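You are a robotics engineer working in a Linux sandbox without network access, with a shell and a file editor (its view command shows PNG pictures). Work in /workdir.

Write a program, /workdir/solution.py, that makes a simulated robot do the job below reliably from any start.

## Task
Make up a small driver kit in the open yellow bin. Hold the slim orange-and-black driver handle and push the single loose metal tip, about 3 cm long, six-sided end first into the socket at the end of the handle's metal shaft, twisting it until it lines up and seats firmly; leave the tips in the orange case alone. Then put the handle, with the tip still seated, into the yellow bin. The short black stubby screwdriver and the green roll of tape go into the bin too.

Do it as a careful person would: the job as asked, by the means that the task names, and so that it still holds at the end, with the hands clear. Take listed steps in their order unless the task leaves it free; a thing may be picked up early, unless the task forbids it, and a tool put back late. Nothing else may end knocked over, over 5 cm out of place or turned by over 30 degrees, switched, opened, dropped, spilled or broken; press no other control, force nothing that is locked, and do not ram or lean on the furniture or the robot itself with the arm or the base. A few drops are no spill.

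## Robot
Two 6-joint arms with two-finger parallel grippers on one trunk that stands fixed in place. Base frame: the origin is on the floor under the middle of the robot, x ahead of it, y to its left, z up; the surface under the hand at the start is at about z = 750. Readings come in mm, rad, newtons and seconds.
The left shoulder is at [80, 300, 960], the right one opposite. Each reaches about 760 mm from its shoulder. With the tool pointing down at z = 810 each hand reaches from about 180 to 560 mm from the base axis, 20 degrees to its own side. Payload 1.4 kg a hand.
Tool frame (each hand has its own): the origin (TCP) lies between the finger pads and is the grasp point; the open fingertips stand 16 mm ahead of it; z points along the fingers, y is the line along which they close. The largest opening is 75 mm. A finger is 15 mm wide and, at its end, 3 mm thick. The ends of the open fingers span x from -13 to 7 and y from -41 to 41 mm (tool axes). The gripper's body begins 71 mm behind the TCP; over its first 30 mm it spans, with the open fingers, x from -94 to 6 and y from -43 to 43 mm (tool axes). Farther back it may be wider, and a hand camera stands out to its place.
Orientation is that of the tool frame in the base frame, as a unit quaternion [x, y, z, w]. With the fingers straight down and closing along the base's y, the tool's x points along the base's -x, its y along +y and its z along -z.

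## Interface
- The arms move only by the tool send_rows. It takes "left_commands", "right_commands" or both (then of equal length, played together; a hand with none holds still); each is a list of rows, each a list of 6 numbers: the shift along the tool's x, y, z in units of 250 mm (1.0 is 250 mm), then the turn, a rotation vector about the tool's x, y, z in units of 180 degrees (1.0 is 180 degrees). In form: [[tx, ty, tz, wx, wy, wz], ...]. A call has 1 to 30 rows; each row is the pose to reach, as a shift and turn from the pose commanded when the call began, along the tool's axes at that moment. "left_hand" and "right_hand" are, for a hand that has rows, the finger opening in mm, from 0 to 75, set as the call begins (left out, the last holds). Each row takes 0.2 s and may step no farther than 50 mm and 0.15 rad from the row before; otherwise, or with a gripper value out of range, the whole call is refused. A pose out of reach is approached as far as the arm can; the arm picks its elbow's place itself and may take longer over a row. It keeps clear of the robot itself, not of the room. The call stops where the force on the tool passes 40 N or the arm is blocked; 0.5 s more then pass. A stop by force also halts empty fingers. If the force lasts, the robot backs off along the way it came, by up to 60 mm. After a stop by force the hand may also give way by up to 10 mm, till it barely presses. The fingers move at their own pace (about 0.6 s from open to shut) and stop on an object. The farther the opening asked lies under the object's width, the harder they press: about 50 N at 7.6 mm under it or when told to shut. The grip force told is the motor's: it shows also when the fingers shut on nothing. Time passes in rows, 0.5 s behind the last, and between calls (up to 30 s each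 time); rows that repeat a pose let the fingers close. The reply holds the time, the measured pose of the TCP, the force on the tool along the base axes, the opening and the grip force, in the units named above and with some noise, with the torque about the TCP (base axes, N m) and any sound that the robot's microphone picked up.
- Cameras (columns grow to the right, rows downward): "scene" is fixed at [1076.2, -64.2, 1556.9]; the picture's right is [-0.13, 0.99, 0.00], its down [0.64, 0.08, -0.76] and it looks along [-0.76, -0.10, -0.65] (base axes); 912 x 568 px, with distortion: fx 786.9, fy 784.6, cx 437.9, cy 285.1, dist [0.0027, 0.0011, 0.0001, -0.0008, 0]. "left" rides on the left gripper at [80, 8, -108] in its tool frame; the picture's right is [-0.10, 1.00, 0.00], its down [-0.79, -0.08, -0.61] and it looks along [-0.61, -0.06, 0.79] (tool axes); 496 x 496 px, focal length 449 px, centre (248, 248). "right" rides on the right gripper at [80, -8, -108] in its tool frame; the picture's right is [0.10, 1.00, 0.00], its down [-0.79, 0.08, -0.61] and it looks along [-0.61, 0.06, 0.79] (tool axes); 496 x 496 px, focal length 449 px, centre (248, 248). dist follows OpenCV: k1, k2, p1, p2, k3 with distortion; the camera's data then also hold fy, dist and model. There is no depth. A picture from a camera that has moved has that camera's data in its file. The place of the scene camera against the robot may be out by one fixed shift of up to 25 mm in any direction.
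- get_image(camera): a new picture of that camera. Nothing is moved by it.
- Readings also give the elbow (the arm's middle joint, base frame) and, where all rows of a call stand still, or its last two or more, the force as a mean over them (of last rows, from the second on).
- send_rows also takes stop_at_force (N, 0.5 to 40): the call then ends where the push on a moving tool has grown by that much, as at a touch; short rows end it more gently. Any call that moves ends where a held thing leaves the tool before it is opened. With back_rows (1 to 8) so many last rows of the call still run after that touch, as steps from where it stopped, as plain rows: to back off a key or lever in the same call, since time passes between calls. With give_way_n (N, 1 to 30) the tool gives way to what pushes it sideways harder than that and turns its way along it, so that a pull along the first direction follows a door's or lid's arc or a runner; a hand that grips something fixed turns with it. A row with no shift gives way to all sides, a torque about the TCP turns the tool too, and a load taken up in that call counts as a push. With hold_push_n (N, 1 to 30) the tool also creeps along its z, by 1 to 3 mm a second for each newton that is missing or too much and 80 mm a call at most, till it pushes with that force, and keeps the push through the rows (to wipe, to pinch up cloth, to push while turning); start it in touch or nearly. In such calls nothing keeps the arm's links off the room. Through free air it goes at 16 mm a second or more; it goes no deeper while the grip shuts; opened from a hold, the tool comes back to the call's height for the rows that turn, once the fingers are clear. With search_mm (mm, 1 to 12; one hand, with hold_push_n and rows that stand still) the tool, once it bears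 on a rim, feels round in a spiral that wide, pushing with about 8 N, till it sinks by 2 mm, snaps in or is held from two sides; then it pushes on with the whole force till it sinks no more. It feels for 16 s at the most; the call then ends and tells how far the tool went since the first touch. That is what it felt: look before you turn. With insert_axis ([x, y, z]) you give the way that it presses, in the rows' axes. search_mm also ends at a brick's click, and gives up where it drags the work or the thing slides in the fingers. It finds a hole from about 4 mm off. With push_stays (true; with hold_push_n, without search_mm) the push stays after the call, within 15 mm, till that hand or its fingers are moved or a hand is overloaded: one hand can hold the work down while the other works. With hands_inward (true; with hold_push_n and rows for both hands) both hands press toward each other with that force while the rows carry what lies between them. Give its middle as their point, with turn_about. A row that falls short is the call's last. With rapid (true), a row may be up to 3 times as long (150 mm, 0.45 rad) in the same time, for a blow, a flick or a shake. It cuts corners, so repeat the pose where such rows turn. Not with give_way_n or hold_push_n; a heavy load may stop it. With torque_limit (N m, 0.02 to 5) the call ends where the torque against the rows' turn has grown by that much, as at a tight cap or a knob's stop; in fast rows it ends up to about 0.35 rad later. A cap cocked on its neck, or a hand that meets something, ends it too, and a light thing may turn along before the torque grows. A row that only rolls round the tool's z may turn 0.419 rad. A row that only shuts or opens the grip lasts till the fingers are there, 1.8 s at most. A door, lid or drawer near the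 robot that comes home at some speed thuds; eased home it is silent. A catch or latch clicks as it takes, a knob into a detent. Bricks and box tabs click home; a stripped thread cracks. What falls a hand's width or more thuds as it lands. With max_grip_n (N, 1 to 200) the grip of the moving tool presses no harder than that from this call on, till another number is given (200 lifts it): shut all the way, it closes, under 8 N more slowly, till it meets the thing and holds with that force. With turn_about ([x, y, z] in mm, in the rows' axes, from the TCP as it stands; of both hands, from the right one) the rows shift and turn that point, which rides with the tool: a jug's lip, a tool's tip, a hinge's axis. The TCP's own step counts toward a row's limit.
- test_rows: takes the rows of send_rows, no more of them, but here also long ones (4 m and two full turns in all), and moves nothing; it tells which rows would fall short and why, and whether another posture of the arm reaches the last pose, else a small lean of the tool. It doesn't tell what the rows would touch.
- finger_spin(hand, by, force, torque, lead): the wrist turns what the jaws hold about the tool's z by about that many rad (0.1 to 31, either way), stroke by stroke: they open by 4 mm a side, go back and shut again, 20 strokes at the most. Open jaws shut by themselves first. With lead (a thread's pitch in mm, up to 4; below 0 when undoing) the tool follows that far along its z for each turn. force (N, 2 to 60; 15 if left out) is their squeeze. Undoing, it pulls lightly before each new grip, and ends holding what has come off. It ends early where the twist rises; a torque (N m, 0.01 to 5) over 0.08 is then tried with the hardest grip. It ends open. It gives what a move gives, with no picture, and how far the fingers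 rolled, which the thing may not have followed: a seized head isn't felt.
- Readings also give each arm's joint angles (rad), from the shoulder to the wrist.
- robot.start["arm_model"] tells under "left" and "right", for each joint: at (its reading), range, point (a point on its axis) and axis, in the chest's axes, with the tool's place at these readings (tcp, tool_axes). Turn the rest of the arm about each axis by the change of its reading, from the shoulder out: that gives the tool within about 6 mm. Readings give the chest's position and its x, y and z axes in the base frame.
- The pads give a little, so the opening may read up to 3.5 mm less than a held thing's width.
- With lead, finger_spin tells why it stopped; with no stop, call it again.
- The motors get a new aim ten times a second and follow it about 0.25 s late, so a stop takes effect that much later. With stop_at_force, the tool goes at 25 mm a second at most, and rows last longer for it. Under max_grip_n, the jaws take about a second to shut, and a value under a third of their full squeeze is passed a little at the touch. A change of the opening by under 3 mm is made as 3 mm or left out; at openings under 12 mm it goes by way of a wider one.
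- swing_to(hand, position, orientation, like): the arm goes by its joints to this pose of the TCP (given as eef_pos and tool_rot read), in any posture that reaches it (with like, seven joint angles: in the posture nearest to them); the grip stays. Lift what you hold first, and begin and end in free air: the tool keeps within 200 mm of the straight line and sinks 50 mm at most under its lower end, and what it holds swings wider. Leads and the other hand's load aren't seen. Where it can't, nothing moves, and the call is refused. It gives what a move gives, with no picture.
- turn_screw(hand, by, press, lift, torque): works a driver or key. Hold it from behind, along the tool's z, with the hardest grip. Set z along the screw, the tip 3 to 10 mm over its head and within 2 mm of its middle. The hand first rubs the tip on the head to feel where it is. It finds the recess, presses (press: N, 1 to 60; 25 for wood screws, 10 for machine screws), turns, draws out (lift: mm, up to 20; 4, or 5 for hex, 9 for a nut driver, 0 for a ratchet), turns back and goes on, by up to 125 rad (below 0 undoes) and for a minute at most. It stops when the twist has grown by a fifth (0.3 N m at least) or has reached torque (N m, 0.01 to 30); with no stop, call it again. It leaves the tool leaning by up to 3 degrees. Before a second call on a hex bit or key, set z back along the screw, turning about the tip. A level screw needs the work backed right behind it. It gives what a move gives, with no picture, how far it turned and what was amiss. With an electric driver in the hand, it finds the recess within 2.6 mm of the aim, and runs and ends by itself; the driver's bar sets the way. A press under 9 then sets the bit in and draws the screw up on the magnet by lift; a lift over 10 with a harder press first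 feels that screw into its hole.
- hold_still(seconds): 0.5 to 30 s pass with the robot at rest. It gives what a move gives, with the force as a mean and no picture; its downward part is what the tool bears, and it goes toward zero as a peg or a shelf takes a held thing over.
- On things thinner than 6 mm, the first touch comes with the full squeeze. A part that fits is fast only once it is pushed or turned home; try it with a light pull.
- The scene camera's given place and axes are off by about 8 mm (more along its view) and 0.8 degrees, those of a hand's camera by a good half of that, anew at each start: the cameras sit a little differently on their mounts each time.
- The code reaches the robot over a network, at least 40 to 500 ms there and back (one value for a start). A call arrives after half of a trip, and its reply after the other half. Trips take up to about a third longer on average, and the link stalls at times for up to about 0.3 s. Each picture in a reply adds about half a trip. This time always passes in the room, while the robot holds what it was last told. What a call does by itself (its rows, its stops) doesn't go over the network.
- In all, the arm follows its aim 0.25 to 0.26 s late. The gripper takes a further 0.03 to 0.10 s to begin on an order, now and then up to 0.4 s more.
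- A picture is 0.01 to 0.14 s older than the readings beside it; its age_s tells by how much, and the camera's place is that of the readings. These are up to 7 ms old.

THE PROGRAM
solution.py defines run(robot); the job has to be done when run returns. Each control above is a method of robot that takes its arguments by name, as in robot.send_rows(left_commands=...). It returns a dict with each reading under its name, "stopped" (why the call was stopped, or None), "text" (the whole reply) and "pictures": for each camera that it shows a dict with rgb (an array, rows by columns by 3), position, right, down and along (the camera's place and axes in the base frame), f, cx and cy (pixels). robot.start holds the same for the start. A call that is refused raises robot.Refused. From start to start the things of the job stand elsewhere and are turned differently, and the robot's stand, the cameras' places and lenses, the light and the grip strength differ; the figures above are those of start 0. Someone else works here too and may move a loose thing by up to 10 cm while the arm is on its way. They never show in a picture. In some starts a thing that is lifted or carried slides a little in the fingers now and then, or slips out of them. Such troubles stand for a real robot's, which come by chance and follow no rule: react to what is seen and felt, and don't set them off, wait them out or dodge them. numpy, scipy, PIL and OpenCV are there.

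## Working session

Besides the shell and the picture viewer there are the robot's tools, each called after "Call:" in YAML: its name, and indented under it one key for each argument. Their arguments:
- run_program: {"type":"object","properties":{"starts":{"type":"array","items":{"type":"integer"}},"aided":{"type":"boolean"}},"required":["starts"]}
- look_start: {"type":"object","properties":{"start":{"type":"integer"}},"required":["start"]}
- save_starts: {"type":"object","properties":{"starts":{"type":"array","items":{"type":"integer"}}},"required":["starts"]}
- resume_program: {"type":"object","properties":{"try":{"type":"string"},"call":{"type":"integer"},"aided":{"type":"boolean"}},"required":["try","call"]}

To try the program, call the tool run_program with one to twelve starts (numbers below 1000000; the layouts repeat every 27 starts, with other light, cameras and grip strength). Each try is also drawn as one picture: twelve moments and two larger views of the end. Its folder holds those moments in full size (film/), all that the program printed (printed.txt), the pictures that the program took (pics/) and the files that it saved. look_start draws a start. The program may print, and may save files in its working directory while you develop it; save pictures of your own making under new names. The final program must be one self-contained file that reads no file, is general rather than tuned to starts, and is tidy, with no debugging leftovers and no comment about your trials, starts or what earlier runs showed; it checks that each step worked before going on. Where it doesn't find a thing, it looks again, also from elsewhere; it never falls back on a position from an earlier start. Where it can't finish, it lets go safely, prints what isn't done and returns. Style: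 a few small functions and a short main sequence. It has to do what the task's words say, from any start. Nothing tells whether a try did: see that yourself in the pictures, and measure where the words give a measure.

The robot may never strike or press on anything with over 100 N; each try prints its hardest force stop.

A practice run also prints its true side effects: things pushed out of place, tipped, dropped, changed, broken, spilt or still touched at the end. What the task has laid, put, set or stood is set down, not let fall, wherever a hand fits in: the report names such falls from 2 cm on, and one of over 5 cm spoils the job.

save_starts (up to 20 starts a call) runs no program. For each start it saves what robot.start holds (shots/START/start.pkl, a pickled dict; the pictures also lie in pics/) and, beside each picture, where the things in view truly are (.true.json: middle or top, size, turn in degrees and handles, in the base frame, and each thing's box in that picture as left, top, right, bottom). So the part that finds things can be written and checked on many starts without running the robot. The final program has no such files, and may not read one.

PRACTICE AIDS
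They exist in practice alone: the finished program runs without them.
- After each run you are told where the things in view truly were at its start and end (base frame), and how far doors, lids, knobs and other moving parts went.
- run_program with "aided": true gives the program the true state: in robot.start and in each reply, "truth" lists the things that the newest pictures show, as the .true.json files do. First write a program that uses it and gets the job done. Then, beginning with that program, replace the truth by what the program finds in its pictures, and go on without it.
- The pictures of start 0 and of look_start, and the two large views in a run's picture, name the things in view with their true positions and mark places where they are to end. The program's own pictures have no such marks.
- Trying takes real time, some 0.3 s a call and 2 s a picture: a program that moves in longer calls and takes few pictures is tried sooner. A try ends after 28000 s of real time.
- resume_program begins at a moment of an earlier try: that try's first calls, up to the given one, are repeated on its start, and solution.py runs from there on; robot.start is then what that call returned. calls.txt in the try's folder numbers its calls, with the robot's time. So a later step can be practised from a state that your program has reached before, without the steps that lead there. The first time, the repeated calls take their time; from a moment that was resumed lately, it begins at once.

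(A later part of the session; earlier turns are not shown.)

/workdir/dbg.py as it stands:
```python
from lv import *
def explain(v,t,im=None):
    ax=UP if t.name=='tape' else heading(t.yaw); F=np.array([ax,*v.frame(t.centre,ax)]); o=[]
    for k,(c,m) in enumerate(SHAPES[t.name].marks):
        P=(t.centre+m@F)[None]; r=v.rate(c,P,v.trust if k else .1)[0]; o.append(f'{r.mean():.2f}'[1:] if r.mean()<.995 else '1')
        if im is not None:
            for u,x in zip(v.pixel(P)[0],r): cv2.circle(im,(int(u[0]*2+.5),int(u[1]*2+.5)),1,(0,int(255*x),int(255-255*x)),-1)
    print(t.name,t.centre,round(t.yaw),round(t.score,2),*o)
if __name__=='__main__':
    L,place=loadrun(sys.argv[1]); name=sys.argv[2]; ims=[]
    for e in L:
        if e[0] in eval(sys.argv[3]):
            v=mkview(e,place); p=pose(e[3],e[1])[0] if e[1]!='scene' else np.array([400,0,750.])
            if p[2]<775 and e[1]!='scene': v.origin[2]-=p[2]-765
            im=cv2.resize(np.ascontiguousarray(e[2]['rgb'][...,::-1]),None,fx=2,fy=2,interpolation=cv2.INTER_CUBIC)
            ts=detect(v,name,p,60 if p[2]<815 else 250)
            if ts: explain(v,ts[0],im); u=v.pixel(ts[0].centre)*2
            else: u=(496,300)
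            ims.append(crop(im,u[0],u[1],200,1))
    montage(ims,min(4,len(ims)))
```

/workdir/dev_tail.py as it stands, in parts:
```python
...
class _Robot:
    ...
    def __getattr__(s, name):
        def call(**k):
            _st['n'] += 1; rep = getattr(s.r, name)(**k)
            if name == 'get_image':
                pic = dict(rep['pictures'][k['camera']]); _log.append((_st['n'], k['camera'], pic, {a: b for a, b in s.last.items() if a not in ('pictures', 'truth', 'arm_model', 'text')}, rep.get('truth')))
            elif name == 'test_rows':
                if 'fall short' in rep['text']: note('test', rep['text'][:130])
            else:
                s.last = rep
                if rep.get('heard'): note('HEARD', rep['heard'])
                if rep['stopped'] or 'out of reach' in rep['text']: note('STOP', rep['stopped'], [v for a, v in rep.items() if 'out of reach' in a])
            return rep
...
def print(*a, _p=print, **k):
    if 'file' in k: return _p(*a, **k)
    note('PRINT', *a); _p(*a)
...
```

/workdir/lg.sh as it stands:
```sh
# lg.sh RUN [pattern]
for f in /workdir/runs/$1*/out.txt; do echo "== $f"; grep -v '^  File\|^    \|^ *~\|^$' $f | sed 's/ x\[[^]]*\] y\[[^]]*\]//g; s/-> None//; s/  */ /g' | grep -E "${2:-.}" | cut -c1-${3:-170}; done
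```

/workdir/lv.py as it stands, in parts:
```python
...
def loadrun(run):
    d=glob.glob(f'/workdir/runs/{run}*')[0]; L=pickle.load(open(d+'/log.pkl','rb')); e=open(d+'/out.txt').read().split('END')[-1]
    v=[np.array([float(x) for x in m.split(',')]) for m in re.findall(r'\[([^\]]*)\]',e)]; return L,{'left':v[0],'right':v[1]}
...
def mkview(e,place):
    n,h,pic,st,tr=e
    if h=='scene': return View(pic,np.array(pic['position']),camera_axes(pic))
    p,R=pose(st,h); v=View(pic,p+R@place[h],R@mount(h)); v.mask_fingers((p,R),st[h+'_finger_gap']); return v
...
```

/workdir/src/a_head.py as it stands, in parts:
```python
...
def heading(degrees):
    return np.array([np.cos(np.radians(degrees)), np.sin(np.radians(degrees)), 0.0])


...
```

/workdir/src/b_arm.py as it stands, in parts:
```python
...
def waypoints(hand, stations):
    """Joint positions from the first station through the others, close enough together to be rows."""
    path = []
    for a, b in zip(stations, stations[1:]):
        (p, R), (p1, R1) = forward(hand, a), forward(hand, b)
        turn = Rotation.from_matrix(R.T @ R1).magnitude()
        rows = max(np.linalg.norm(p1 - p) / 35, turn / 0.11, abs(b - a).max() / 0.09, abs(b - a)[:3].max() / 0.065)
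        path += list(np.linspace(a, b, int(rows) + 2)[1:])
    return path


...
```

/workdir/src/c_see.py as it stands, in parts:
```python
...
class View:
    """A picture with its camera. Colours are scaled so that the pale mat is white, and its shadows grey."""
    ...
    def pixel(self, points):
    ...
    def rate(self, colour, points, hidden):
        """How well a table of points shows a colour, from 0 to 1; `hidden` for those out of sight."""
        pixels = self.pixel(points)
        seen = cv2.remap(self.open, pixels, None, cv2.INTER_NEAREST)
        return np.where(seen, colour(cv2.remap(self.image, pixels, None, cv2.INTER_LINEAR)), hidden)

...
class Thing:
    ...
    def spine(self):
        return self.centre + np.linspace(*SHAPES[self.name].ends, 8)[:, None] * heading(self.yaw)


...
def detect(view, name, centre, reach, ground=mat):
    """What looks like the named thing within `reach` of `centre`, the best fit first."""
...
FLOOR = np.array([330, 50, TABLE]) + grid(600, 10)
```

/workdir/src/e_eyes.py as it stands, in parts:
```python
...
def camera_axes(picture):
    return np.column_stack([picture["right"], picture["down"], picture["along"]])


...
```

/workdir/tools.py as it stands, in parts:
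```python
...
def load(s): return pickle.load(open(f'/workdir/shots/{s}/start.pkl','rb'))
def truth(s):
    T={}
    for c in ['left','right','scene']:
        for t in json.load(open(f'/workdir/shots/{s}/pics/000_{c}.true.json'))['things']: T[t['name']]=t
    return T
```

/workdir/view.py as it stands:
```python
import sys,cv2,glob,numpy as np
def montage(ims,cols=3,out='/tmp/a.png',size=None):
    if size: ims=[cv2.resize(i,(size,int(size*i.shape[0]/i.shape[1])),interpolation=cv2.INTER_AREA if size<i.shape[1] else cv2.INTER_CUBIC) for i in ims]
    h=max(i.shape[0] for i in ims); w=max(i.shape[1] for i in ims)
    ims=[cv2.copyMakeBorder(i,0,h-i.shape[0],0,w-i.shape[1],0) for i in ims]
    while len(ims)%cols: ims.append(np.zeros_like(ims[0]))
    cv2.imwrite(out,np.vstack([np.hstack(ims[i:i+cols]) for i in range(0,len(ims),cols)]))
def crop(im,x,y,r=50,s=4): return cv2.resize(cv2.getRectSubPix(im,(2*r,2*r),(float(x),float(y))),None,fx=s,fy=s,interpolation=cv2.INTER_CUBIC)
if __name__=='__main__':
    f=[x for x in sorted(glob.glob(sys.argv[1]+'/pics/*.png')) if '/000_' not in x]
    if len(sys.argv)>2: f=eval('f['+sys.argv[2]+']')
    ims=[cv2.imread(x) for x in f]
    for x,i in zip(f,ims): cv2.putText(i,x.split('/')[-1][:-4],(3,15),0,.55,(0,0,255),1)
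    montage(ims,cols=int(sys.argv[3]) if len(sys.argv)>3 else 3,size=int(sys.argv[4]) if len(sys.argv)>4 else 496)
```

Call:
run_program:
  starts: [60,61,63,64,70,73]

```text
start 60: the program ran to its end; ended at 941 s after 591 calls; force stops 0; side effects: none; picture: runs/041_start60/film.png
truly, at the start (base frame, mm): bit handle middle [420.0, 100.0, 759.0], turned -90.0 degrees; parts bin middle [457.0, -328.0, 816.0], turned 91.0 degrees; insulating tape middle [376.0, -34.0, 759.0], turned -82.0 degrees; stubby screwdriver middle [320.0, 210.0, 766.0], turned 53.0 degrees; tweezers leg middle [552.0, 253.0, 754.0], turned to -0.0 degrees (shut 0.0, open 6.0); tweezers middle [558.0, 256.0, 754.0], turned 90.0 degrees; T10 star bit middle [380.0, -115.0, 752.0], turned -90.0 degrees; steel parts dish middle [630.0, 300.0, 759.0], turned 86.0 degrees; small plastic cup middle [600.0, 480.0, 772.0], turned 90.0 degrees; foam swab middle [618.0, 534.0, 753.0], turned 1.0 degrees; disc drive eject button middle [679.0, -328.0, 765.0], slid to -0.0 (shut 0.0, open 2.0); modem card middle [778.0, 265.0, 754.0], turned 78.0 degrees; laptop speaker middle [783.0, 224.0, 756.0], turned 105.0 degrees; multimeter middle [662.0, 600.0, 770.0], turned 90.0 degrees; multimeter dial middle [669.0, 600.0, 783.0], turned to 0.0 degrees (shut 0.0, open 120.0); soldering iron cord middle [731.0, -277.0, 778.0]
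truly, at the end (base frame, mm): bit handle middle [420.0, 118.0, 760.0], turned 153.0 degrees; parts bin middle [462.0, -324.0, 816.0], turned 91.0 degrees; insulating tape middle [526.0, -293.0, 769.0], turned -18.0 degrees; stubby screwdriver middle [320.0, 210.0, 766.0], turned 53.0 degrees; soldering iron plug middle [615.0, -470.0, 807.0], turned 90.0 degrees; small plastic cup middle [600.0, 480.0, 772.0], turned 90.0 degrees; tweezers leg middle [552.0, 253.0, 754.0], turned to -0.0 degrees (shut 0.0, open 6.0); foam swab middle [618.0, 534.0, 753.0], turned 1.0 degrees; bench socket switch middle [615.0, -549.0, 789.0], turned to -14.0 degrees (shut -14.0, open 14.0); tweezers middle [558.0, 256.0, 754.0], turned 90.0 degrees; steel parts dish middle [630.0, 300.0, 759.0], turned 86.0 degrees; multimeter dial middle [669.0, 600.0, 783.0], turned to 0.0 degrees (shut 0.0, open 120.0); multimeter middle [662.0, 600.0, 770.0], turned 90.0 degrees; disc drive eject button middle [679.0, -328.0, 765.0], slid to -0.0 (shut 0.0, open 2.0)
truly, parts that move: tweezers leg turns from 0 (shut) to 6 (open) degrees: -0 at the start, -0 to -0 on the way, -0 at the end; disc drive eject button slides from 0 (shut) to 2 (open) mm: -0 at the start, -0 to -0 on the way, -0 at the end; multimeter dial turns from 0 (shut) to 120 (open) degrees: 0 at the start, 0 to 0 on the way, 0 at the end; disc drive tray slides from 0 (shut) to 95 (open) mm: 0 at the start, 0 to 0 on the way, 0 at the end; bit case lid turns from 0 (shut) to 180 (open) degrees: 180 at the start, 180 to 180 on the way, 180 at the end; board holder jaw slides from 0 (shut) to 60 (open) mm: -0 at the start, -0 to -0 on the way, -0 at the end; fan rotor turns from 0 (shut) to 360 (open) degrees: 0 at the start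, 0 to 0 on the way, 0 at the end; bench socket switch turns from -14 (shut) to 14 (open) degrees: -14 at the start, -14 to -14 on the way, -14 at the end
Setback: a move was cut short: out of reach.
Setback: the cameras do not agree where the socket is.
Setback: the tip did not enter the socket.
Not done: the handle is not in the bin.
Setback: the stubby cannot be reached.
Setback: the stubby cannot be reached.
Setback: the stubby cannot be reached.
Not done: the stubby is not in the bin.
Not done: the tip is not seated in the handle.

start 61: the program ran to its end; ended at 610 s after 369 calls; force stops 0; side effects: none; picture: runs/041_start61/film.png
truly, at the start (base frame, mm): bit handle middle [520.0, 0.0, 759.0], turned -90.0 degrees; parts bin middle [557.0, -428.0, 816.0], turned 91.0 degrees; insulating tape middle [470.0, -136.0, 759.0], turned -7.0 degrees; stubby screwdriver middle [548.0, 77.0, 766.0], turned 129.0 degrees; T10 star bit middle [480.0, -215.0, 752.0], turned -90.0 degrees; tweezers leg middle [652.0, 153.0, 754.0], turned to -0.0 degrees (shut 0.0, open 6.0); tweezers middle [658.0, 156.0, 754.0], turned 90.0 degrees; steel parts dish middle [730.0, 200.0, 759.0], turned 86.0 degrees; soldering iron plug middle [715.0, -570.0, 807.0], turned 90.0 degrees
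truly, at the end (base frame, mm): bit handle middle [554.0, -455.0, 763.0], turned -89.0 degrees; parts bin middle [560.0, -427.0, 812.0], turned 91.0 degrees; insulating tape middle [623.0, -401.0, 782.0], turned 52.0 degrees; stubby screwdriver middle [570.0, -409.0, 770.0], turned -179.0 degrees
truly, parts that move: tweezers leg turns from 0 (shut) to 6 (open) degrees: -0 at the start, -0 to -0 on the way, -0 at the end; bench socket switch turns from -14 (shut) to 14 (open) degrees: -14 at the start, -14 to -14 on the way, -14 at the end; disc drive eject button slides from 0 (shut) to 2 (open) mm: -0 at the start, -0 to -0 on the way, -0 at the end; disc drive tray slides from 0 (shut) to 95 (open) mm: 0 at the start, 0 to 0 on the way, 0 at the end; bit case lid turns from 0 (shut) to 180 (open) degrees: 180 at the start, 180 to 180 on the way, 180 at the end; multimeter dial turns from 0 (shut) to 120 (open) degrees: 0 at the start, 0 to 0 on the way, 0 at the end

start 63: the program ran to its end; ended at 519 s after 323 calls; force stops 0; side effects: none; picture: runs/041_start63/film.png
truly, at the start (base frame, mm): bit handle middle [470.0, 200.0, 759.0], turned -90.0 degrees; parts bin middle [507.0, -228.0, 816.0], turned 91.0 degrees; insulating tape middle [472.0, 128.0, 759.0], turned 85.0 degrees; stubby screwdriver middle [416.0, 439.0, 766.0], turned -131.0 degrees; tweezers leg middle [602.0, 353.0, 754.0], turned to -0.0 degrees (shut 0.0, open 6.0); tweezers middle [608.0, 356.0, 754.0], turned 90.0 degrees; steel parts dish middle [680.0, 400.0, 759.0], turned 86.0 degrees; T10 star bit middle [430.0, -15.0, 752.0], turned -90.0 degrees; soldering iron plug middle [665.0, -370.0, 807.0], turned 90.0 degrees; bench socket switch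 middle [665.0, -449.0, 789.0], turned to -14.0 degrees (shut -14.0, open 14.0)
truly, at the end (base frame, mm): bit handle middle [485.0, -269.0, 763.0], turned -89.0 degrees; parts bin middle [512.0, -231.0, 813.0], turned 91.0 degrees; insulating tape middle [578.0, -218.0, 763.0], turned 100.0 degrees; stubby screwdriver middle [416.0, 439.0, 766.0], turned -131.0 degrees; tweezers middle [608.0, 356.0, 754.0], turned 90.0 degrees; soldering iron plug middle [665.0, -370.0, 807.0], turned 90.0 degrees; bench socket switch middle [665.0, -449.0, 789.0], turned to -14.0 degrees (shut -14.0, open 14.0)
truly, parts that move: tweezers leg turns from 0 (shut) to 6 (open) degrees: -0 at the start, -0 to -0 on the way, -0 at the end; bench socket switch turns from -14 (shut) to 14 (open) degrees: -14 at the start, -14 to -14 on the way, -14 at the end; disc drive tray slides from 0 (shut) to 95 (open) mm: 0 at the start, 0 to 0 on the way, 0 at the end; disc drive eject button slides from 0 (shut) to 2 (open) mm: -0 at the start, -0 to -0 on the way, -0 at the end; bit case lid turns from 0 (shut) to 180 (open) degrees: 180 at the start, 180 to 180 on the way, 180 at the end; board holder jaw slides from 0 (shut) to 60 (open) mm: -0 at the start, -0 to -0 on the way, -0 at the end
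Setback: the stubby cannot be reached.
Setback: the stubby cannot be reached.
Setback: the stubby cannot be reached.
Not done: the stubby is not in the bin.

start 64: the program ran to its end; ended at 595 s after 378 calls; force stops 0; side effects: none; picture: runs/041_start64/film.png
truly, at the start (base frame, mm): bit handle middle [470.0, 200.0, 759.0], turned -90.0 degrees; parts bin middle [507.0, -228.0, 816.0], turned 91.0 degrees; insulating tape middle [542.0, 61.0, 759.0], turned -81.0 degrees; stubby screwdriver middle [569.0, 478.0, 766.0], turned -3.0 degrees; tweezers leg middle [602.0, 353.0, 754.0], turned to -0.0 degrees (shut 0.0, open 6.0); tweezers middle [608.0, 356.0, 754.0], turned 90.0 degrees; steel parts dish middle [680.0, 400.0, 759.0], turned 86.0 degrees; T10 star bit middle [430.0, -15.0, 752.0], turned -90.0 degrees; soldering iron plug middle [665.0, -370.0, 807.0], turned 90.0 degrees; small plastic cup middle [650.0, 580.0, 772.0], turned 90.0 degrees; bench socket switch middle [665.0, -449.0, 789.0], turned to -14.0 degrees (shut -14.0, open 14.0)
truly, at the end (base frame, mm): bit handle middle [470.0, 320.0, 760.0], turned -7.0 degrees; parts bin middle [512.0, -224.0, 816.0], turned 90.0 degrees; insulating tape middle [576.0, -207.0, 769.0], turned 42.0 degrees; stubby screwdriver middle [569.0, 478.0, 766.0], turned -3.0 degrees; tweezers leg middle [602.0, 353.0, 754.0], turned to -0.0 degrees (shut 0.0, open 6.0); tweezers middle [608.0, 356.0, 754.0], turned 90.0 degrees; soldering iron plug middle [665.0, -370.0, 807.0], turned 90.0 degrees; bench socket switch middle [665.0, -449.0, 789.0], turned to -14.0 degrees (shut -14.0, open 14.0); small plastic cup middle [650.0, 580.0, 772.0], turned 90.0 degrees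; steel parts dish middle [680.0, 400.0, 759.0], turned 86.0 degrees
truly, parts that move: tweezers leg turns from 0 (shut) to 6 (open) degrees: -0 at the start, -0 to -0 on the way, -0 at the end; bench socket switch turns from -14 (shut) to 14 (open) degrees: -14 at the start, -14 to -14 on the way, -14 at the end; disc drive tray slides from 0 (shut) to 95 (open) mm: 0 at the start, 0 to 0 on the way, 0 at the end; disc drive eject button slides from 0 (shut) to 2 (open) mm: -0 at the start, -0 to -0 on the way, -0 at the end; bit case lid turns from 0 (shut) to 180 (open) degrees: 180 at the start, 180 to 180 on the way, 180 at the end; board holder jaw slides from 0 (shut) to 60 (open) mm: -0 at the start, -0 to -0 on the way, -0 at the end
Setback: a move was cut short: out of reach.
Setback: a move was cut short: out of reach.
Setback: a move was cut short: out of reach.
Not done: the handle is not in the bin.
Setback: the stubby cannot be reached.
Setback: the stubby cannot be reached.
Setback: the stubby cannot be reached.
Not done: the stubby is not in the bin.
Not done: the tip is not seated in the handle.

start 70: the program ran to its end; ended at 455 s after 263 calls; force stops 0; side effects: none; picture: runs/041_start70/film.png
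truly, at the start (base frame, mm): bit handle middle [470.0, 200.0, 759.0], turned -90.0 degrees; parts bin middle [507.0, -228.0, 816.0], turned 91.0 degrees; insulating tape middle [425.0, 101.0, 759.0], turned -153.0 degrees; stubby screwdriver middle [508.0, 360.0, 766.0], turned 90.0 degrees; tweezers leg middle [602.0, 353.0, 754.0], turned to -0.0 degrees (shut 0.0, open 6.0); tweezers middle [608.0, 356.0, 754.0], turned 90.0 degrees; steel parts dish middle [680.0, 400.0, 759.0], turned 86.0 degrees; T10 star bit middle [430.0, -15.0, 752.0], turned -90.0 degrees; soldering iron plug middle [665.0, -370.0, 807.0], turned 90.0 degrees
truly, at the end (base frame, mm): bit handle middle [487.0, -269.0, 763.0], turned -90.0 degrees; parts bin middle [510.0, -232.0, 812.0], turned 90.0 degrees; insulating tape middle [575.0, -219.0, 763.0], turned -164.0 degrees; stubby screwdriver middle [488.0, -212.0, 770.0], turned 178.0 degrees; tweezers leg middle [602.0, 353.0, 754.0], turned to -0.0 degrees (shut 0.0, open 6.0); tweezers middle [608.0, 356.0, 754.0], turned 90.0 degrees; soldering iron plug middle [665.0, -370.0, 807.0], turned 90.0 degrees; bench socket switch middle [665.0, -449.0, 789.0], turned to -14.0 degrees (shut -14.0, open 14.0); steel parts dish middle [680.0, 400.0, 759.0], turned 86.0 degrees
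truly, parts that move: tweezers leg turns from 0 (shut) to 6 (open) degrees: -0 at the start, -0 to -0 on the way, -0 at the end; disc drive eject button slides from 0 (shut) to 2 (open) mm: -0 at the start, -0 to -0 on the way, -0 at the end; disc drive tray slides from 0 (shut) to 95 (open) mm: 0 at the start, 0 to 0 on the way, 0 at the end; bit case lid turns from 0 (shut) to 180 (open) degrees: 180 at the start, 180 to 180 on the way, 180 at the end; bench socket switch turns from -14 (shut) to 14 (open) degrees: -14 at the start, -14 to -14 on the way, -14 at the end

start 73: the program ran to its end; ended at 790 s after 495 calls; force stops 0; side effects: none; picture: runs/041_start73/film.png
truly, at the start (base frame, mm): bit handle middle [470.0, 150.0, 759.0], turned -90.0 degrees; parts bin middle [507.0, -278.0, 816.0], turned 91.0 degrees; insulating tape middle [483.0, 5.0, 759.0], turned 94.0 degrees; stubby screwdriver middle [452.0, 414.0, 766.0], turned -173.0 degrees; tweezers leg middle [602.0, 303.0, 754.0], turned to -0.0 degrees (shut 0.0, open 6.0); tweezers middle [608.0, 306.0, 754.0], turned 90.0 degrees; T10 star bit middle [430.0, -65.0, 752.0], turned -90.0 degrees; steel parts dish middle [680.0, 350.0, 759.0], turned 86.0 degrees; small plastic cup middle [650.0, 530.0, 772.0], turned 90.0 degrees; foam swab middle [668.0, 584.0, 753.0], turned 1.0 degrees; modem card middle [828.0, 315.0, 754.0], turned 78.0 degrees
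truly, at the end (base frame, mm): bit handle middle [488.0, -306.0, 763.0], turned -92.0 degrees; parts bin middle [509.0, -276.0, 813.0], turned 91.0 degrees; insulating tape middle [574.0, -247.0, 764.0], turned 156.0 degrees; stubby screwdriver middle [452.0, 414.0, 766.0], turned -173.0 degrees; T10 star bit middle [434.0, -305.0, 763.0], turned -92.0 degrees; tweezers leg middle [602.0, 303.0, 754.0], turned to -0.0 degrees (shut 0.0, open 6.0); tweezers middle [608.0, 306.0, 754.0], turned 90.0 degrees; bench socket switch middle [665.0, -499.0, 789.0], turned to -14.0 degrees (shut -14.0, open 14.0); small plastic cup middle [650.0, 530.0, 772.0], turned 90.0 degrees; foam swab middle [668.0, 584.0, 753.0], turned 1.0 degrees; steel parts dish middle [680.0, 350.0, 759.0], turned 86.0 degrees
truly, parts that move: tweezers leg turns from 0 (shut) to 6 (open) degrees: -0 at the start, -0 to -0 on the way, -0 at the end; disc drive eject button slides from 0 (shut) to 2 (open) mm: -0 at the start, -0 to -0 on the way, -0 at the end; bench socket switch turns from -14 (shut) to 14 (open) degrees: -14 at the start, -14 to -14 on the way, -14 at the end; disc drive tray slides from 0 (shut) to 95 (open) mm: 0 at the start, 0 to 0 on the way, 0 at the end; bit case lid turns from 0 (shut) to 180 (open) degrees: 180 at the start, 180 to 180 on the way, 180 at the end; multimeter dial turns from 0 (shut) to 120 (open) degrees: 0 at the start, 0 to 0 on the way, 0 at the end
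Setback: a move was cut short: out of reach.
Setback: a move was cut short: out of reach.
Setback: the stubby cannot be reached.
Setback: the stubby cannot be reached.
Setback: the stubby cannot be reached.
Not done: the stubby is not in the bin.
```

```bash
cd /workdir; for s in 60 63 64 73; do sh lg.sh 041_start$s 'choose_grip stubby|test' 200 | awk '/choose_grip stubby/{n++} {a[NR]=$0} n==2{for(i=NR-4;i<=NR;i++)print a[i]; exit}'; done; sh lg.sh 041_start 'STOP' 330
```

```text
== /workdir/runs/041_start60/out.txt
[511] choose_grip stubby[829.2 13. ] 69 s0.57 right (G(0,0,0.0,0,0)) 
[511] choose_grip stubby[829.2 13. ] 69 s0.57 left list24 


== /workdir/runs/041_start63/out.txt
[200] choose_grip stubby[ 732.6 -388.8] 1 s0.90 right (G(0,0,0.0,0,0)) 
[200] choose_grip stubby[ 732.6 -388.8] 1 s0.90 right list24 


== /workdir/runs/041_start64/out.txt
[258] choose_grip stubby[ 727.8 -382.6] 335 s0.67 right (G(0,0,0.0,0,0)) 
[258] choose_grip stubby[ 727.8 -382.6] 335 s0.67 right list24 


== /workdir/runs/041_start73/out.txt
[362] choose_grip stubby[ 679.2 -113. ] 331 s0.57 right (G(0,0,0.0,0,0)) 
[362] choose_grip stubby[ 679.2 -113. ] 331 s0.57 right list24 
== /workdir/runs/041_start60/out.txt
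[174] STOP None ['row 1 (row 1: the arm would meet the other arm; short by 7.0 mm and 0.0 rad)']
[177] STOP None ['row 1 (row 1: the arm would meet the other arm; short by 13.0 mm and 0.017 rad)']
== /workdir/runs/041_start61/out.txt
== /workdir/runs/041_start63/out.txt
== /workdir/runs/041_start64/out.txt
 [64] STOP None ["row 1 (row 1: the arm can't take that pose from this posture; short by 0.0 mm and 0.052 rad)"]
[107] STOP None ['row 18 (row 18: the arm would meet the other arm; short by 21.0 mm and 0.105 rad)']
[108] STOP None ['row 1 (row 1: the arm would meet the other arm; short by 8.0 mm and 0.0 rad)']
[206] STOP None ["row 7 (row 7: the arm would meet the robot's body; short by 5.0 mm and 0.087 rad)"]
[207] STOP None ["row 1 (row 1: the arm would meet the robot's body; short by 16.0 mm and 0.0 rad)"]
== /workdir/runs/041_start70/out.txt
== /workdir/runs/041_start73/out.txt
[116] STOP None ['row 14 (row 14: the arm would meet the other arm; short by 4.0 mm and 0.052 rad)']
[117] STOP None ['row 1 (row 1: the arm would meet the other arm; short by 9.0 mm and 0.0 rad)']
[120] STOP None ['row 1 (row 1: the arm would meet the other arm; short by 11.0 mm and 0.017 rad)']
[145] STOP None ['row 5 (row 5: the arm would meet the other arm; short by 3.0 mm and 0.0 rad)']
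[146] STOP None ['row 1 (row 1: the arm would meet the other arm; short by 8.0 mm and 0.0 rad)']
[149] STOP None ['row 1 (row 1: the arm would meet the other arm; short by 17.0 mm and 0.017 rad)']
```

```bash
cd /workdir; for s in 60 63 64 73; do sh lg.sh 041_start$s 'candidates stubby|choose_grip stubby' 170 | awk '{print} /choose_grip/{exit}' | head -14; done; cat dt.py
```

```text
== /workdir/runs/041_start60/out.txt
 [484] candidates stubby [330. 50. 750.] 520 -> (stubby[633.8 187.4] 259 s0.22, stubby[633.6 12.8] 101 s0.18) 
 [489] candidates stubby [330. 50. 750.] 520 -> (stubby[ 629. -256.8] 29 s0.40, stubby[394.4 94.4] 138 s0.16) 
 [493] candidates stubby [ 629. -256.8 767. ] 160 -> (stubby[ 635. -177.6] 348 s0.54, stubby[ 664. -318.6] 106 s0.51) 
 [500] candidates stubby [330. 50. 750.] 520 -> (stubby[624.8 158.4] 214 s0.38, stubby[670.4 267.2] 292 s0.30) 
 [507] candidates stubby [624.8 158.4 767. ] 160 -> (stubby[775.8 84. ] 274 s0.56, stubby[674.8 128.4] 10 s0.16) 
 [511] candidates stubby [775.8 84. 767. ] 130 -> (stubby[829.2 13. ] 69 s0.57, stubby[806.4 88.6] 255 s0.43) 
[511] choose_grip stubby[829.2 13. ] 69 s0.57 right (G(0,0,0.0,0,0)) 
== /workdir/runs/041_start63/out.txt
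 [196] candidates stubby [330. 50. 750.] 520 -> (stubby[ 659.4 -441.8] 88 s0.73, stubby[444. 452.2] 232 s0.65) 
 [200] candidates stubby [ 659.4 -441.8 767. ] 160 -> (stubby[ 732.6 -388.8] 1 s0.90, stubby[ 648.8 -357.4] 251 s0.16) 
[200] choose_grip stubby[ 732.6 -388.8] 1 s0.90 right (G(0,0,0.0,0,0)) 
== /workdir/runs/041_start64/out.txt
 [254] candidates stubby [330. 50. 750.] 520 -> (stubby[ 661.8 -381.6] 88 s0.67, stubby[ 745.8 -249.8] 101 s0.63) 
 [258] candidates stubby [ 661.8 -381.6 767. ] 160 -> (stubby[ 727.8 -382.6] 335 s0.67, stubby[ 806.8 -296.4] 18 s0.43) 
[258] choose_grip stubby[ 727.8 -382.6] 335 s0.67 right (G(0,0,0.0,0,0)) 
== /workdir/runs/041_start73/out.txt
 [322] candidates stubby [330. 50. 750.] 520 -> (stubby[ 705. -131.6] 342 s0.27, stubby[764.4 200. ] 8 s0.19) 
 [327] candidates stubby [330. 50. 750.] 520 -> (stubby[ 636.4 -214.6] 67 s0.21, stubby[470.4 -27.4] 338 s0.12) 
 [334] candidates stubby [330. 50. 750.] 520 -> (stubby[451. 26.2] 5 s0.16, stubby[624. 213.4] 292 s0.16) 
 [342] candidates stubby [330. 50. 750.] 520 -> (stubby[460.2 -45.8] 69 s0.13, stubby[330. 152.] 339 s0.01) 
 [350] candidates stubby [330. 50. 750.] 520 -> (stubby[451.4 11.8] 122 s0.19, stubby[153.4 -78.6] 310 s0.14) 
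 [354] candidates stubby [330. 50. 750.] 520 -> (stubby[769.6 153.6] 165 s0.23, stubby[686.6 156. ] 269 s0.23) 
 [358] candidates stubby [330. 50. 750.] 520 -> (stubby[ 669. -113.] 331 s0.60, stubby[ 718.4 -229.6] 103 s0.54) 
 [362] candidates stubby [ 669. -113. 767.] 160 -> (stubby[ 679.2 -113. ] 331 s0.57, stubby[796.2 55.6] 348 s0.31) 
[362] choose_grip stubby[ 679.2 -113. ] 331 s0.57 right (G(0,0,0.0,0,0)) 
# dt.py RUN name calls x y [..]: detections near a point
from dbg import *
ims=[]
A=sys.argv[1:]
for run,name,calls,x,y in zip(*[A[i::5] for i in range(5)]):
    L,place=loadrun(run)
    for e in L:
        if e[0] in eval(calls) and e[1]!='geo':
            v=mkview(e,place)
            im=cv2.resize(np.ascontiguousarray(e[2]['rgb'][...,::-1]),None,fx=2,fy=2,interpolation=cv2.INTER_CUBIC)
            ts=detect(v,name,np.array([float(x),float(y),750]),130); print(e[0],len(ts),end=' ')
            if ts: explain(v,ts[0],im); im=crop(im,*(v.pixel(ts[0].centre[None])[0]*2),300,1).copy()
            cv2.putText(im,f'{e[0]}',(3,38),0,1.2,(0,0,255),2); ims.append(im)
montage(ims,min(4,len(ims)),size=400)
```

```bash
cd /workdir; python dt.py 041_start63 stubby '(196,200)' 700 -410 041_start63 stubby '(196,)' 444 452 041_start64 stubby '(254,258)' 700 -380  041_start60 stubby '(507,511)' 800 50 041_start73 stubby '(362,)' 679 -113 | cut -c1-200; cp /tmp/a.png /tmp/b.png; python - <<'E'
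from lv import *
ims=[]
for run,calls in (('041_start60',(484,)),('041_start73',(322,)),('041_start64',(254,)),('041_start63',(196,))):
    L,place=loadrun(run)
    for e in L:
        if e[0] in calls and e[1]!='geo': ims.append(np.ascontiguousarray(e[2]['rgb'][...,::-1]))
cv2.imwrite('/tmp/a.png',np.vstack([np.hstack([cv2.resize(i,(800,498)) for i in ims[k:k+2]]) for k in (0,2)]))
E
```

```text
196 2 stubby [ 662.4 -431.4  767. ] 252 0.68 .87 .90 .99 .95 .62 .98 1
200 2 stubby [ 733.8 -389.   767. ] 0 0.89 1 1 1 .80 .99 1 1
196 1 stubby [444.  452.2 767. ] 232 0.65 .97 .96 .99 1 1 1 .44
254 2 stubby [ 661.8 -381.6  767. ] 88 0.67 .73 .81 1 .99 1 1 .75
258 2 stubby [ 729.2 -382.2  767. ] 335 0.66 .98 1 1 .84 .59 .90 1
507 2 stubby [776.   85.4 767. ] 274 0.56 .87 .88 1 .88 .68 .66 1
511 2 stubby [829.4  14.  767. ] 68 0.58 1 .98 .99 .90 1 .74 .50
362 2 stubby [ 692.4 -119.   767. ] 107 0.58 .88 .97 1 .47 .94 .88 1
```

View /tmp/b.png

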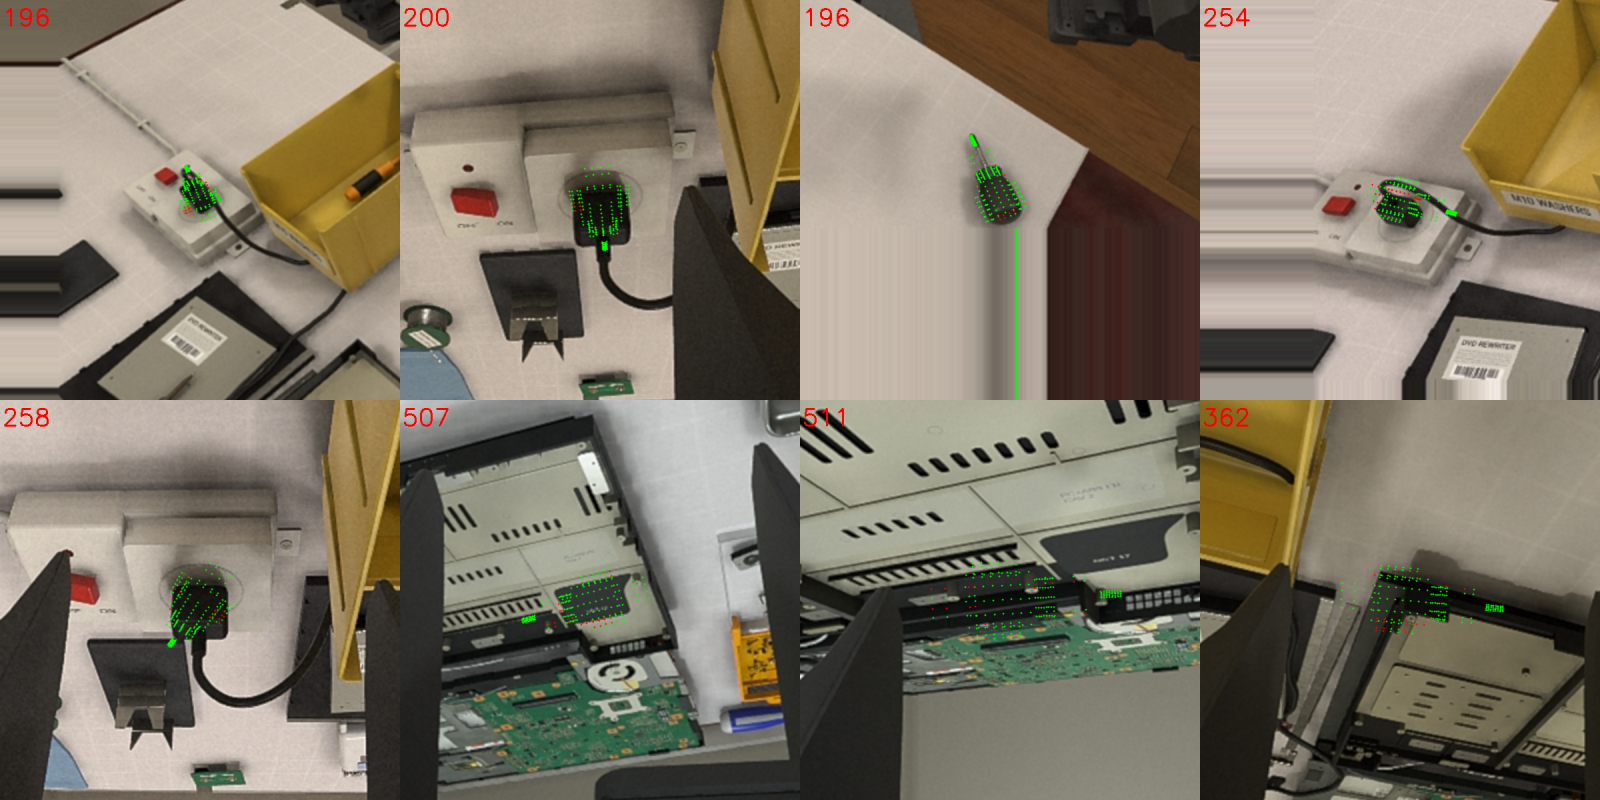

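View /tmp/a.png

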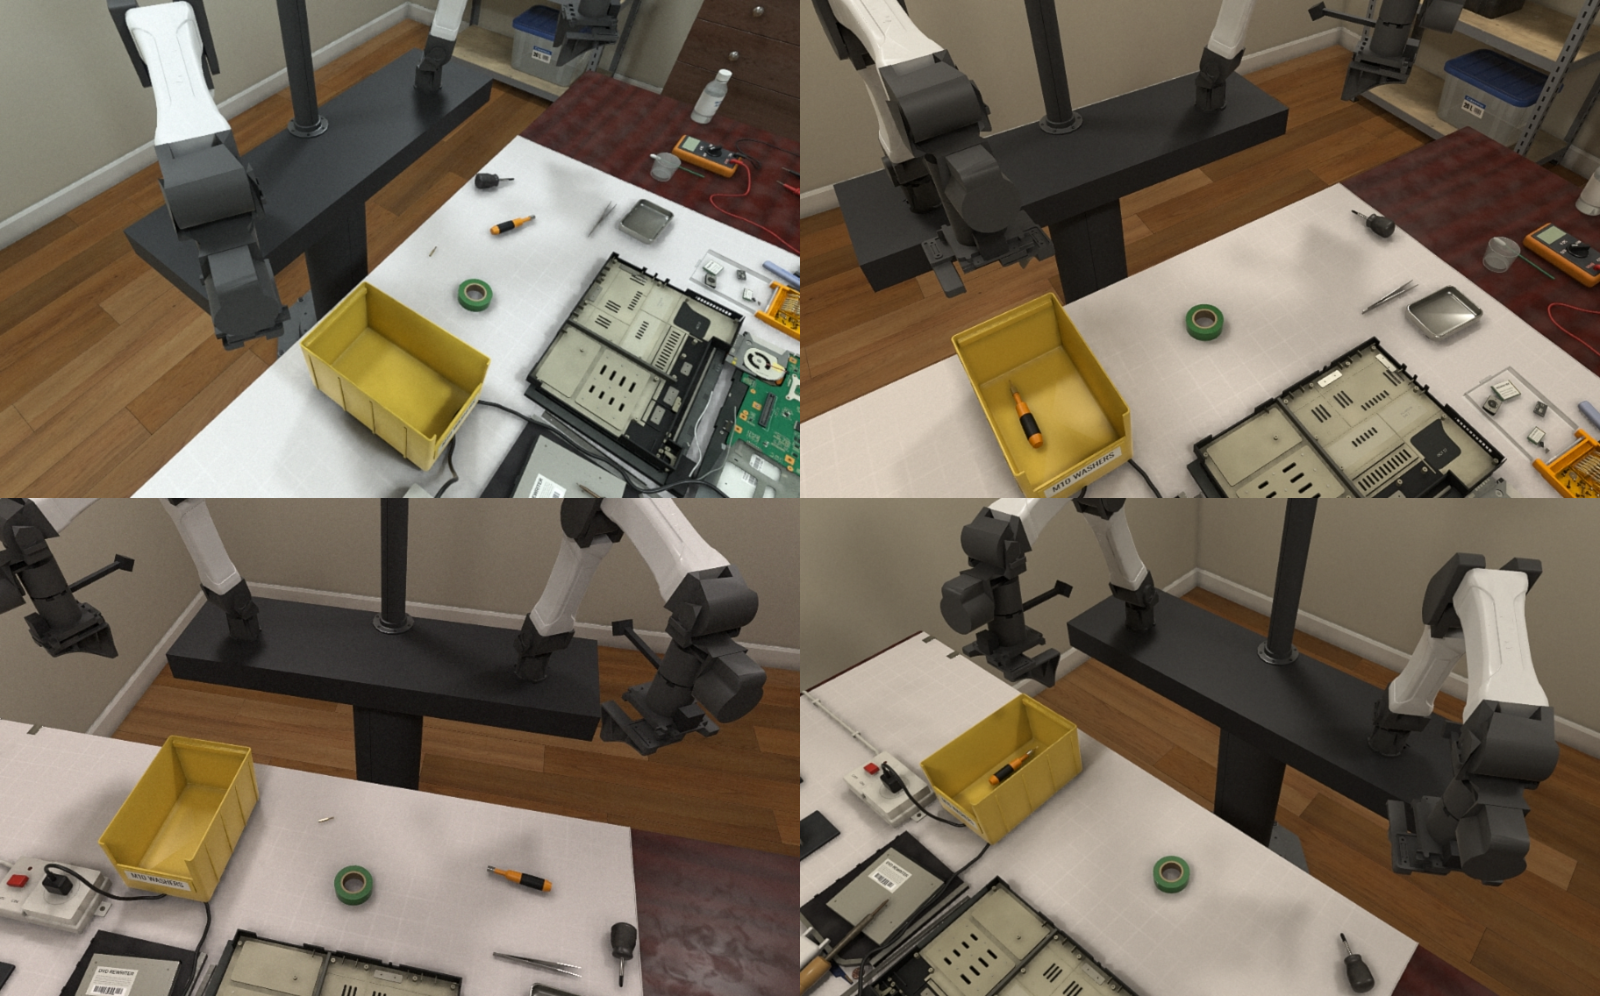

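```bash
cd /workdir; cat reg.py dbg.py tools.py | head -70; ls runs | tr '\n' ' '; ls shots | tr '\n' ' '
```

```text
# reg.py name RUN... : rerun candidates / sight calls of the logs
from dbg import *
name=sys.argv[1]; ims=[]; SC=[]
for run in sys.argv[2:]:
 for d in sorted(glob.glob(f'/workdir/runs/{run}*')):
  run=d.split('/')[-1]; L,place=loadrun(run); T=open(d+'/out.txt').read(); E={e[0]:e for e in L if e[1]!='geo'}; out=[]; last=None
  for line in T.split('\n'):
    m=re.search(rf'pick +\w+ {name}\[ *([-\d.]+) +([-\d.]+) *\] (\d+)',line)
    if m: last=Thing(name,np.array([float(m[1]),float(m[2]),750+SHAPES[name].height]),float(m[3]))
    elif ' pick ' in line: last=None
    m=re.search(rf'\[(\d+)\] candidates +{name} \[ *([-\d.]+) +([-\d.]+) .*?\] (\d+) ->',line); s=re.search(r'\[(\d+)\] (!! )?sight ',line); b=re.search(rf'\[(\d+)\] in_bin +{name}',line)
    if m and int(m[1]) in E and m[4]!='520': n=int(m[1]); v=mkview(E[n],place); ts=detect(v,name,np.array([float(m[2]),float(m[3]),750]),int(m[4])); tag='c'
    elif s and last and int(s[1]) in E: n=int(s[1]); v=mkview(E[n],place); v.trust=.9; ts=[refine(v,match(v,name,last.centre,30,1.5,last.yaw+np.arange(-12,13,6)))]; tag='s'
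    elif b and int(b[1]) in E and re.search(rf'\[{b[1]}\] fit_bin',T):
        n=int(b[1]); v=mkview(E[n],place); q=re.findall(rf'\[{n}\] fit_bin.*-> \(bin\[ *([-\d.]+) +([-\d.]+)',T)[-1]; ts=detect(v,name,np.array([float(q[0]),float(q[1]),753]),140,yellow); tag='B'
    else: continue
    if not ts: out.append(f'{n}{tag}-'); continue
    t=ts[0]; im=np.ascontiguousarray(E[n][2]['rgb'][...,::-1]); u=v.pixel(t.spine()[[0,-1]]); c=v.pixel(t.centre[None])[0]
    cv2.line(im,tuple(u[0].astype(int)),tuple(u[1].astype(int)),(0,0,255),1); cv2.circle(im,tuple(c.astype(int)),3,(0,255,0),-1)
    r=int(449*(75 if name!='tip' else 30)/np.linalg.norm(t.centre-v.origin)); im=cv2.resize(crop(im,*c,r,1),(130,130),interpolation=cv2.INTER_AREA)
    cv2.putText(im,f'{run[-2:]}:{n}{tag}',(1,11),0,.4,(255,0,0),1); cv2.putText(im,' '.join(f'{t.score:.2f}'[1:] if t.score<.995 else '1' for t in ts),(1,126),0,.5,(255,0,255),2); ims.append(im); SC.append(t.score)
  if out: print(run,*out)
import os; k=int(os.environ.get("K",72)); ims=ims[::max(1,-(-len(ims)//k))] if not os.environ.get("W") else [i for _,i in sorted(zip(SC,ims),key=lambda p:p[0])][:k]; montage(ims,12,size=130)
from lv import *
def explain(v,t,im=None):
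    ax=UP if t.name=='tape' else heading(t.yaw); F=np.array([ax,*v.frame(t.centre,ax)]); o=[]
    for k,(c,m) in enumerate(SHAPES[t.name].marks):
        P=(t.centre+m@F)[None]; r=v.rate(c,P,v.trust if k else .1)[0]; o.append(f'{r.mean():.2f}'[1:] if r.mean()<.995 else '1')
        if im is not None:
            for u,x in zip(v.pixel(P)[0],r): cv2.circle(im,(int(u[0]*2+.5),int(u[1]*2+.5)),1,(0,int(255*x),int(255-255*x)),-1)
    print(t.name,t.centre,round(t.yaw),round(t.score,2),*o)
if __name__=='__main__':
    L,place=loadrun(sys.argv[1]); name=sys.argv[2]; ims=[]
    for e in L:
        if e[0] in eval(sys.argv[3]):
            v=mkview(e,place); p=pose(e[3],e[1])[0] if e[1]!='scene' else np.array([400,0,750.])
            if p[2]<775 and e[1]!='scene': v.origin[2]-=p[2]-765
            im=cv2.resize(np.ascontiguousarray(e[2]['rgb'][...,::-1]),None,fx=2,fy=2,interpolation=cv2.INTER_CUBIC)
            ts=detect(v,name,p,60 if p[2]<815 else 250)
            if ts: explain(v,ts[0],im); u=v.pixel(ts[0].centre)*2
            else: u=(496,300)
            ims.append(crop(im,u[0],u[1],200,1))
    montage(ims,min(4,len(ims)))
import pickle, json, numpy as np, cv2
def load(s): return pickle.load(open(f'/workdir/shots/{s}/start.pkl','rb'))
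def truth(s):
    T={}
    for c in ['left','right','scene']:
        for t in json.load(open(f'/workdir/shots/{s}/pics/000_{c}.true.json'))['things']: T[t['name']]=t
    return T
003_start0 004_start0 005_start0 006_start0 007_start0 008_start0 009_start0 010_start0 011_start0 012_start0 013_start0 014_start0 015_start0 016_start0 017_start0 018_start0 019_start1 019_start10 019_start13 019_start22 019_start6 020_start22 021_start0 022_start0 023_start0 024_start0 025_start0 026_start0 027_start0 028_start0 029_start0 030_start0 031_start1 031_start2 031_start3 032_start28 032_start29 032_start30 032_start31 033_start28 033_start29 033_start30 033_start31 034_start30 035_start29 036_start29 037_start29 038_start55 038_start56 038_start58 038_start59 039_start58 040_start22 041_start60 041_start61 041_start63 041_start64 041_start70 041_start73 0 1 10 11 12 13 14 15 16 17 18 19 2 20 21 22 23 24 25 26 27 28 29 3 30 31 32 33 34 35 36 37 38 39 4 5 6 7 8 9 
```

Call:
save_starts:
  starts: [1001,1002,1003,1004,1005,1006,1007,1008,1009,1010,1011,1012,1013,1014,1015,1016,1017,1018,1019,1020]

```text
shots/1001: start.pkl, pics/000_scene.true.json, pics/000_right.true.json, pics/000_left.true.json
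shots/1002: start.pkl, pics/000_scene.true.json, pics/000_right.true.json, pics/000_left.true.json
shots/1003: start.pkl, pics/000_scene.true.json, pics/000_right.true.json, pics/000_left.true.json
shots/1004: start.pkl, pics/000_scene.true.json, pics/000_right.true.json, pics/000_left.true.json
shots/1005: start.pkl, pics/000_scene.true.json, pics/000_right.true.json, pics/000_left.true.json
shots/1006: start.pkl, pics/000_scene.true.json, pics/000_right.true.json, pics/000_left.true.json
shots/1007: start.pkl, pics/000_scene.true.json, pics/000_right.true.json, pics/000_left.true.json
shots/1008: start.pkl, pics/000_scene.true.json, pics/000_right.true.json, pics/000_left.true.json
shots/1009: start.pkl, pics/000_scene.true.json, pics/000_right.true.json, pics/000_left.true.json
shots/1010: start.pkl, pics/000_scene.true.json, pics/000_right.true.json, pics/000_left.true.json
shots/1011: start.pkl, pics/000_scene.true.json, pics/000_right.true.json, pics/000_left.true.json
shots/1012: start.pkl, pics/000_scene.true.json, pics/000_right.true.json, pics/000_left.true.json
shots/1013: start.pkl, pics/000_scene.true.json, pics/000_right.true.json, pics/000_left.true.json
shots/1014: start.pkl, pics/000_scene.true.json, pics/000_right.true.json, pics/000_left.true.json
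shots/1015: start.pkl, pics/000_scene.true.json, pics/000_right.true.json, pics/000_left.true.json
shots/1016: start.pkl, pics/000_scene.true.json, pics/000_right.true.json, pics/000_left.true.json
shots/1017: start.pkl, pics/000_scene.true.json, pics/000_right.true.json, pics/000_left.true.json
shots/1018: start.pkl, pics/000_scene.true.json, pics/000_right.true.json, pics/000_left.true.json
shots/1019: start.pkl, pics/000_scene.true.json, pics/000_right.true.json, pics/000_left.true.json
shots/1020: start.pkl, pics/000_scene.true.json, pics/000_right.true.json, pics/000_left.true.json
```

```bash
cd /workdir; cat > t_det.py <<'E'
# t_det.py name [s|h]: true and false scores on scene shots / logged searches; montage of worst cases
from dbg import *
from tools import load,truth
import os,json
N={'tip':'T10 star bit','handle':'bit handle','stubby':'stubby screwdriver','tape':'insulating tape'}
name=sys.argv[1]; mode=sys.argv[2]
def true_at(s):
    for k in sorted(map(int,os.listdir('shots'))):
        if k%27==s%27 and N[name] in truth(k):
            t=truth(k)[N[name]]; return np.array(t['centre'])-25*heading(t['yaw'])*(name=='stubby')
def cases():
    if 's' in mode:
        for s in sorted(map(int,os.listdir('shots'))):
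            p=load(s)['pictures']['scene']; vis=any(t['name']==N[name] for t in json.load(open(f'shots/{s}/pics/000_scene.true.json'))['things'])
            yield f's{s}',View(p,p['position'],camera_axes(p)),p['rgb'],FLOOR.mean((0,1)),520,[true_at(s)],vis
    if 'h' in mode:
        for d in sorted(glob.glob('runs/*')):
            run=d[5:]
            if int(run[:3])<int(os.environ.get('FROM',32)) or not os.path.exists(d+'/log.pkl') or 'END' not in open(d+'/out.txt').read(): continue
            L,place=loadrun(run); E={e[0]:e for e in L if e[1]!='geo'}; at=[true_at(int(run.split('start')[1]))]
            for line in open(d+'/out.txt'):
                m=re.search(rf'choose_place +{name}.*-> {name}\[ *([-\d.]+) +([-\d.]+)',line)
                if m: at.append(np.array([float(m[1]),float(m[2]),760]))
                m=re.search(rf'\[(\d+)\] candidates +{name} \[ *([-\d.]+) +([-\d.]+) .*?\] (\d+) ->',line)
                if m and int(m[1]) in E:
                    e=E[int(m[1])]; v=mkview(e,place); c=np.array([float(m[2]),float(m[3]),750])
                    vis=at[-1] is not None and np.abs(at[-1]-c)[:2].max()<int(m[4])-20 and v.rate(lambda c:c[...,0]*0+1,at[-1][None,None],0)[0,0]>0
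                    yield f'{run[1:3]}_{run.split("start")[1]}:{m[1]}',v,e[2]['rgb'],c,int(m[4]),at,vis
TR,FA=[],[]
def pic(v,rgb,t,tag):
    im=np.ascontiguousarray(rgb[...,::-1]); u=v.pixel(t.spine()[[0,-1]]); c=v.pixel(t.centre[None])[0]
    cv2.line(im,tuple(u[0].astype(int)),tuple(u[1].astype(int)),(0,0,255),1)
    r=int(v.focal[0]*(95 if name!='tip' else 30)/np.linalg.norm(t.centre-v.origin)); im=cv2.resize(crop(im,*c,r,1),(160,160),interpolation=cv2.INTER_AREA)
    cv2.putText(im,tag,(1,13),0,.5,(255,0,0),1); cv2.putText(im,f'{t.score:.2f}',(1,155),0,.5,(255,0,255),2); return im
for tag,v,rgb,c,reach,at,vis in cases():
    ts=detect(v,name,c,reach); at=[a for a in at if a is not None]; ok=[t for t in ts if any(np.linalg.norm((t.centre-a)[:2])<(75 if name!='tip' else 50) for a in at)]
    if ok and vis: TR.append((ok[0].score,tag,pic(v,rgb,ok[0],tag)))
    elif vis: TR.append((0,tag,pic(v,rgb,Thing(name,at[-1],0),tag)))
    FA+=[(t.score,tag,pic(v,rgb,t,tag)) for t in ts if not any(t is o for o in ok)]
TR.sort(key=lambda x:x[0]); FA.sort(key=lambda x:-x[0])
print('true',len(TR),np.percentile([t[0] for t in TR],[5,10,25,50,75]).round(2).tolist(),'false',[round(float(t[0]),2) for t in FA[:20]])
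montage([t[2] for t in TR[:20]]+[t[2] for t in FA[:20]],10,size=160)
E
time python t_det.py stubby s
```

```text
true 60 [0.0, 0.0, 0.62, 0.94, 0.97] false [0.84, 0.78, 0.68, 0.66, 0.65, 0.64, 0.6, 0.6, 0.6, 0.59, 0.58, 0.49, 0.47, 0.41, 0.4, 0.37, 0.36, 0.36, 0.35, 0.35]
real	2m4.688s
user	2m7.481s
sys	0m2.754s
```

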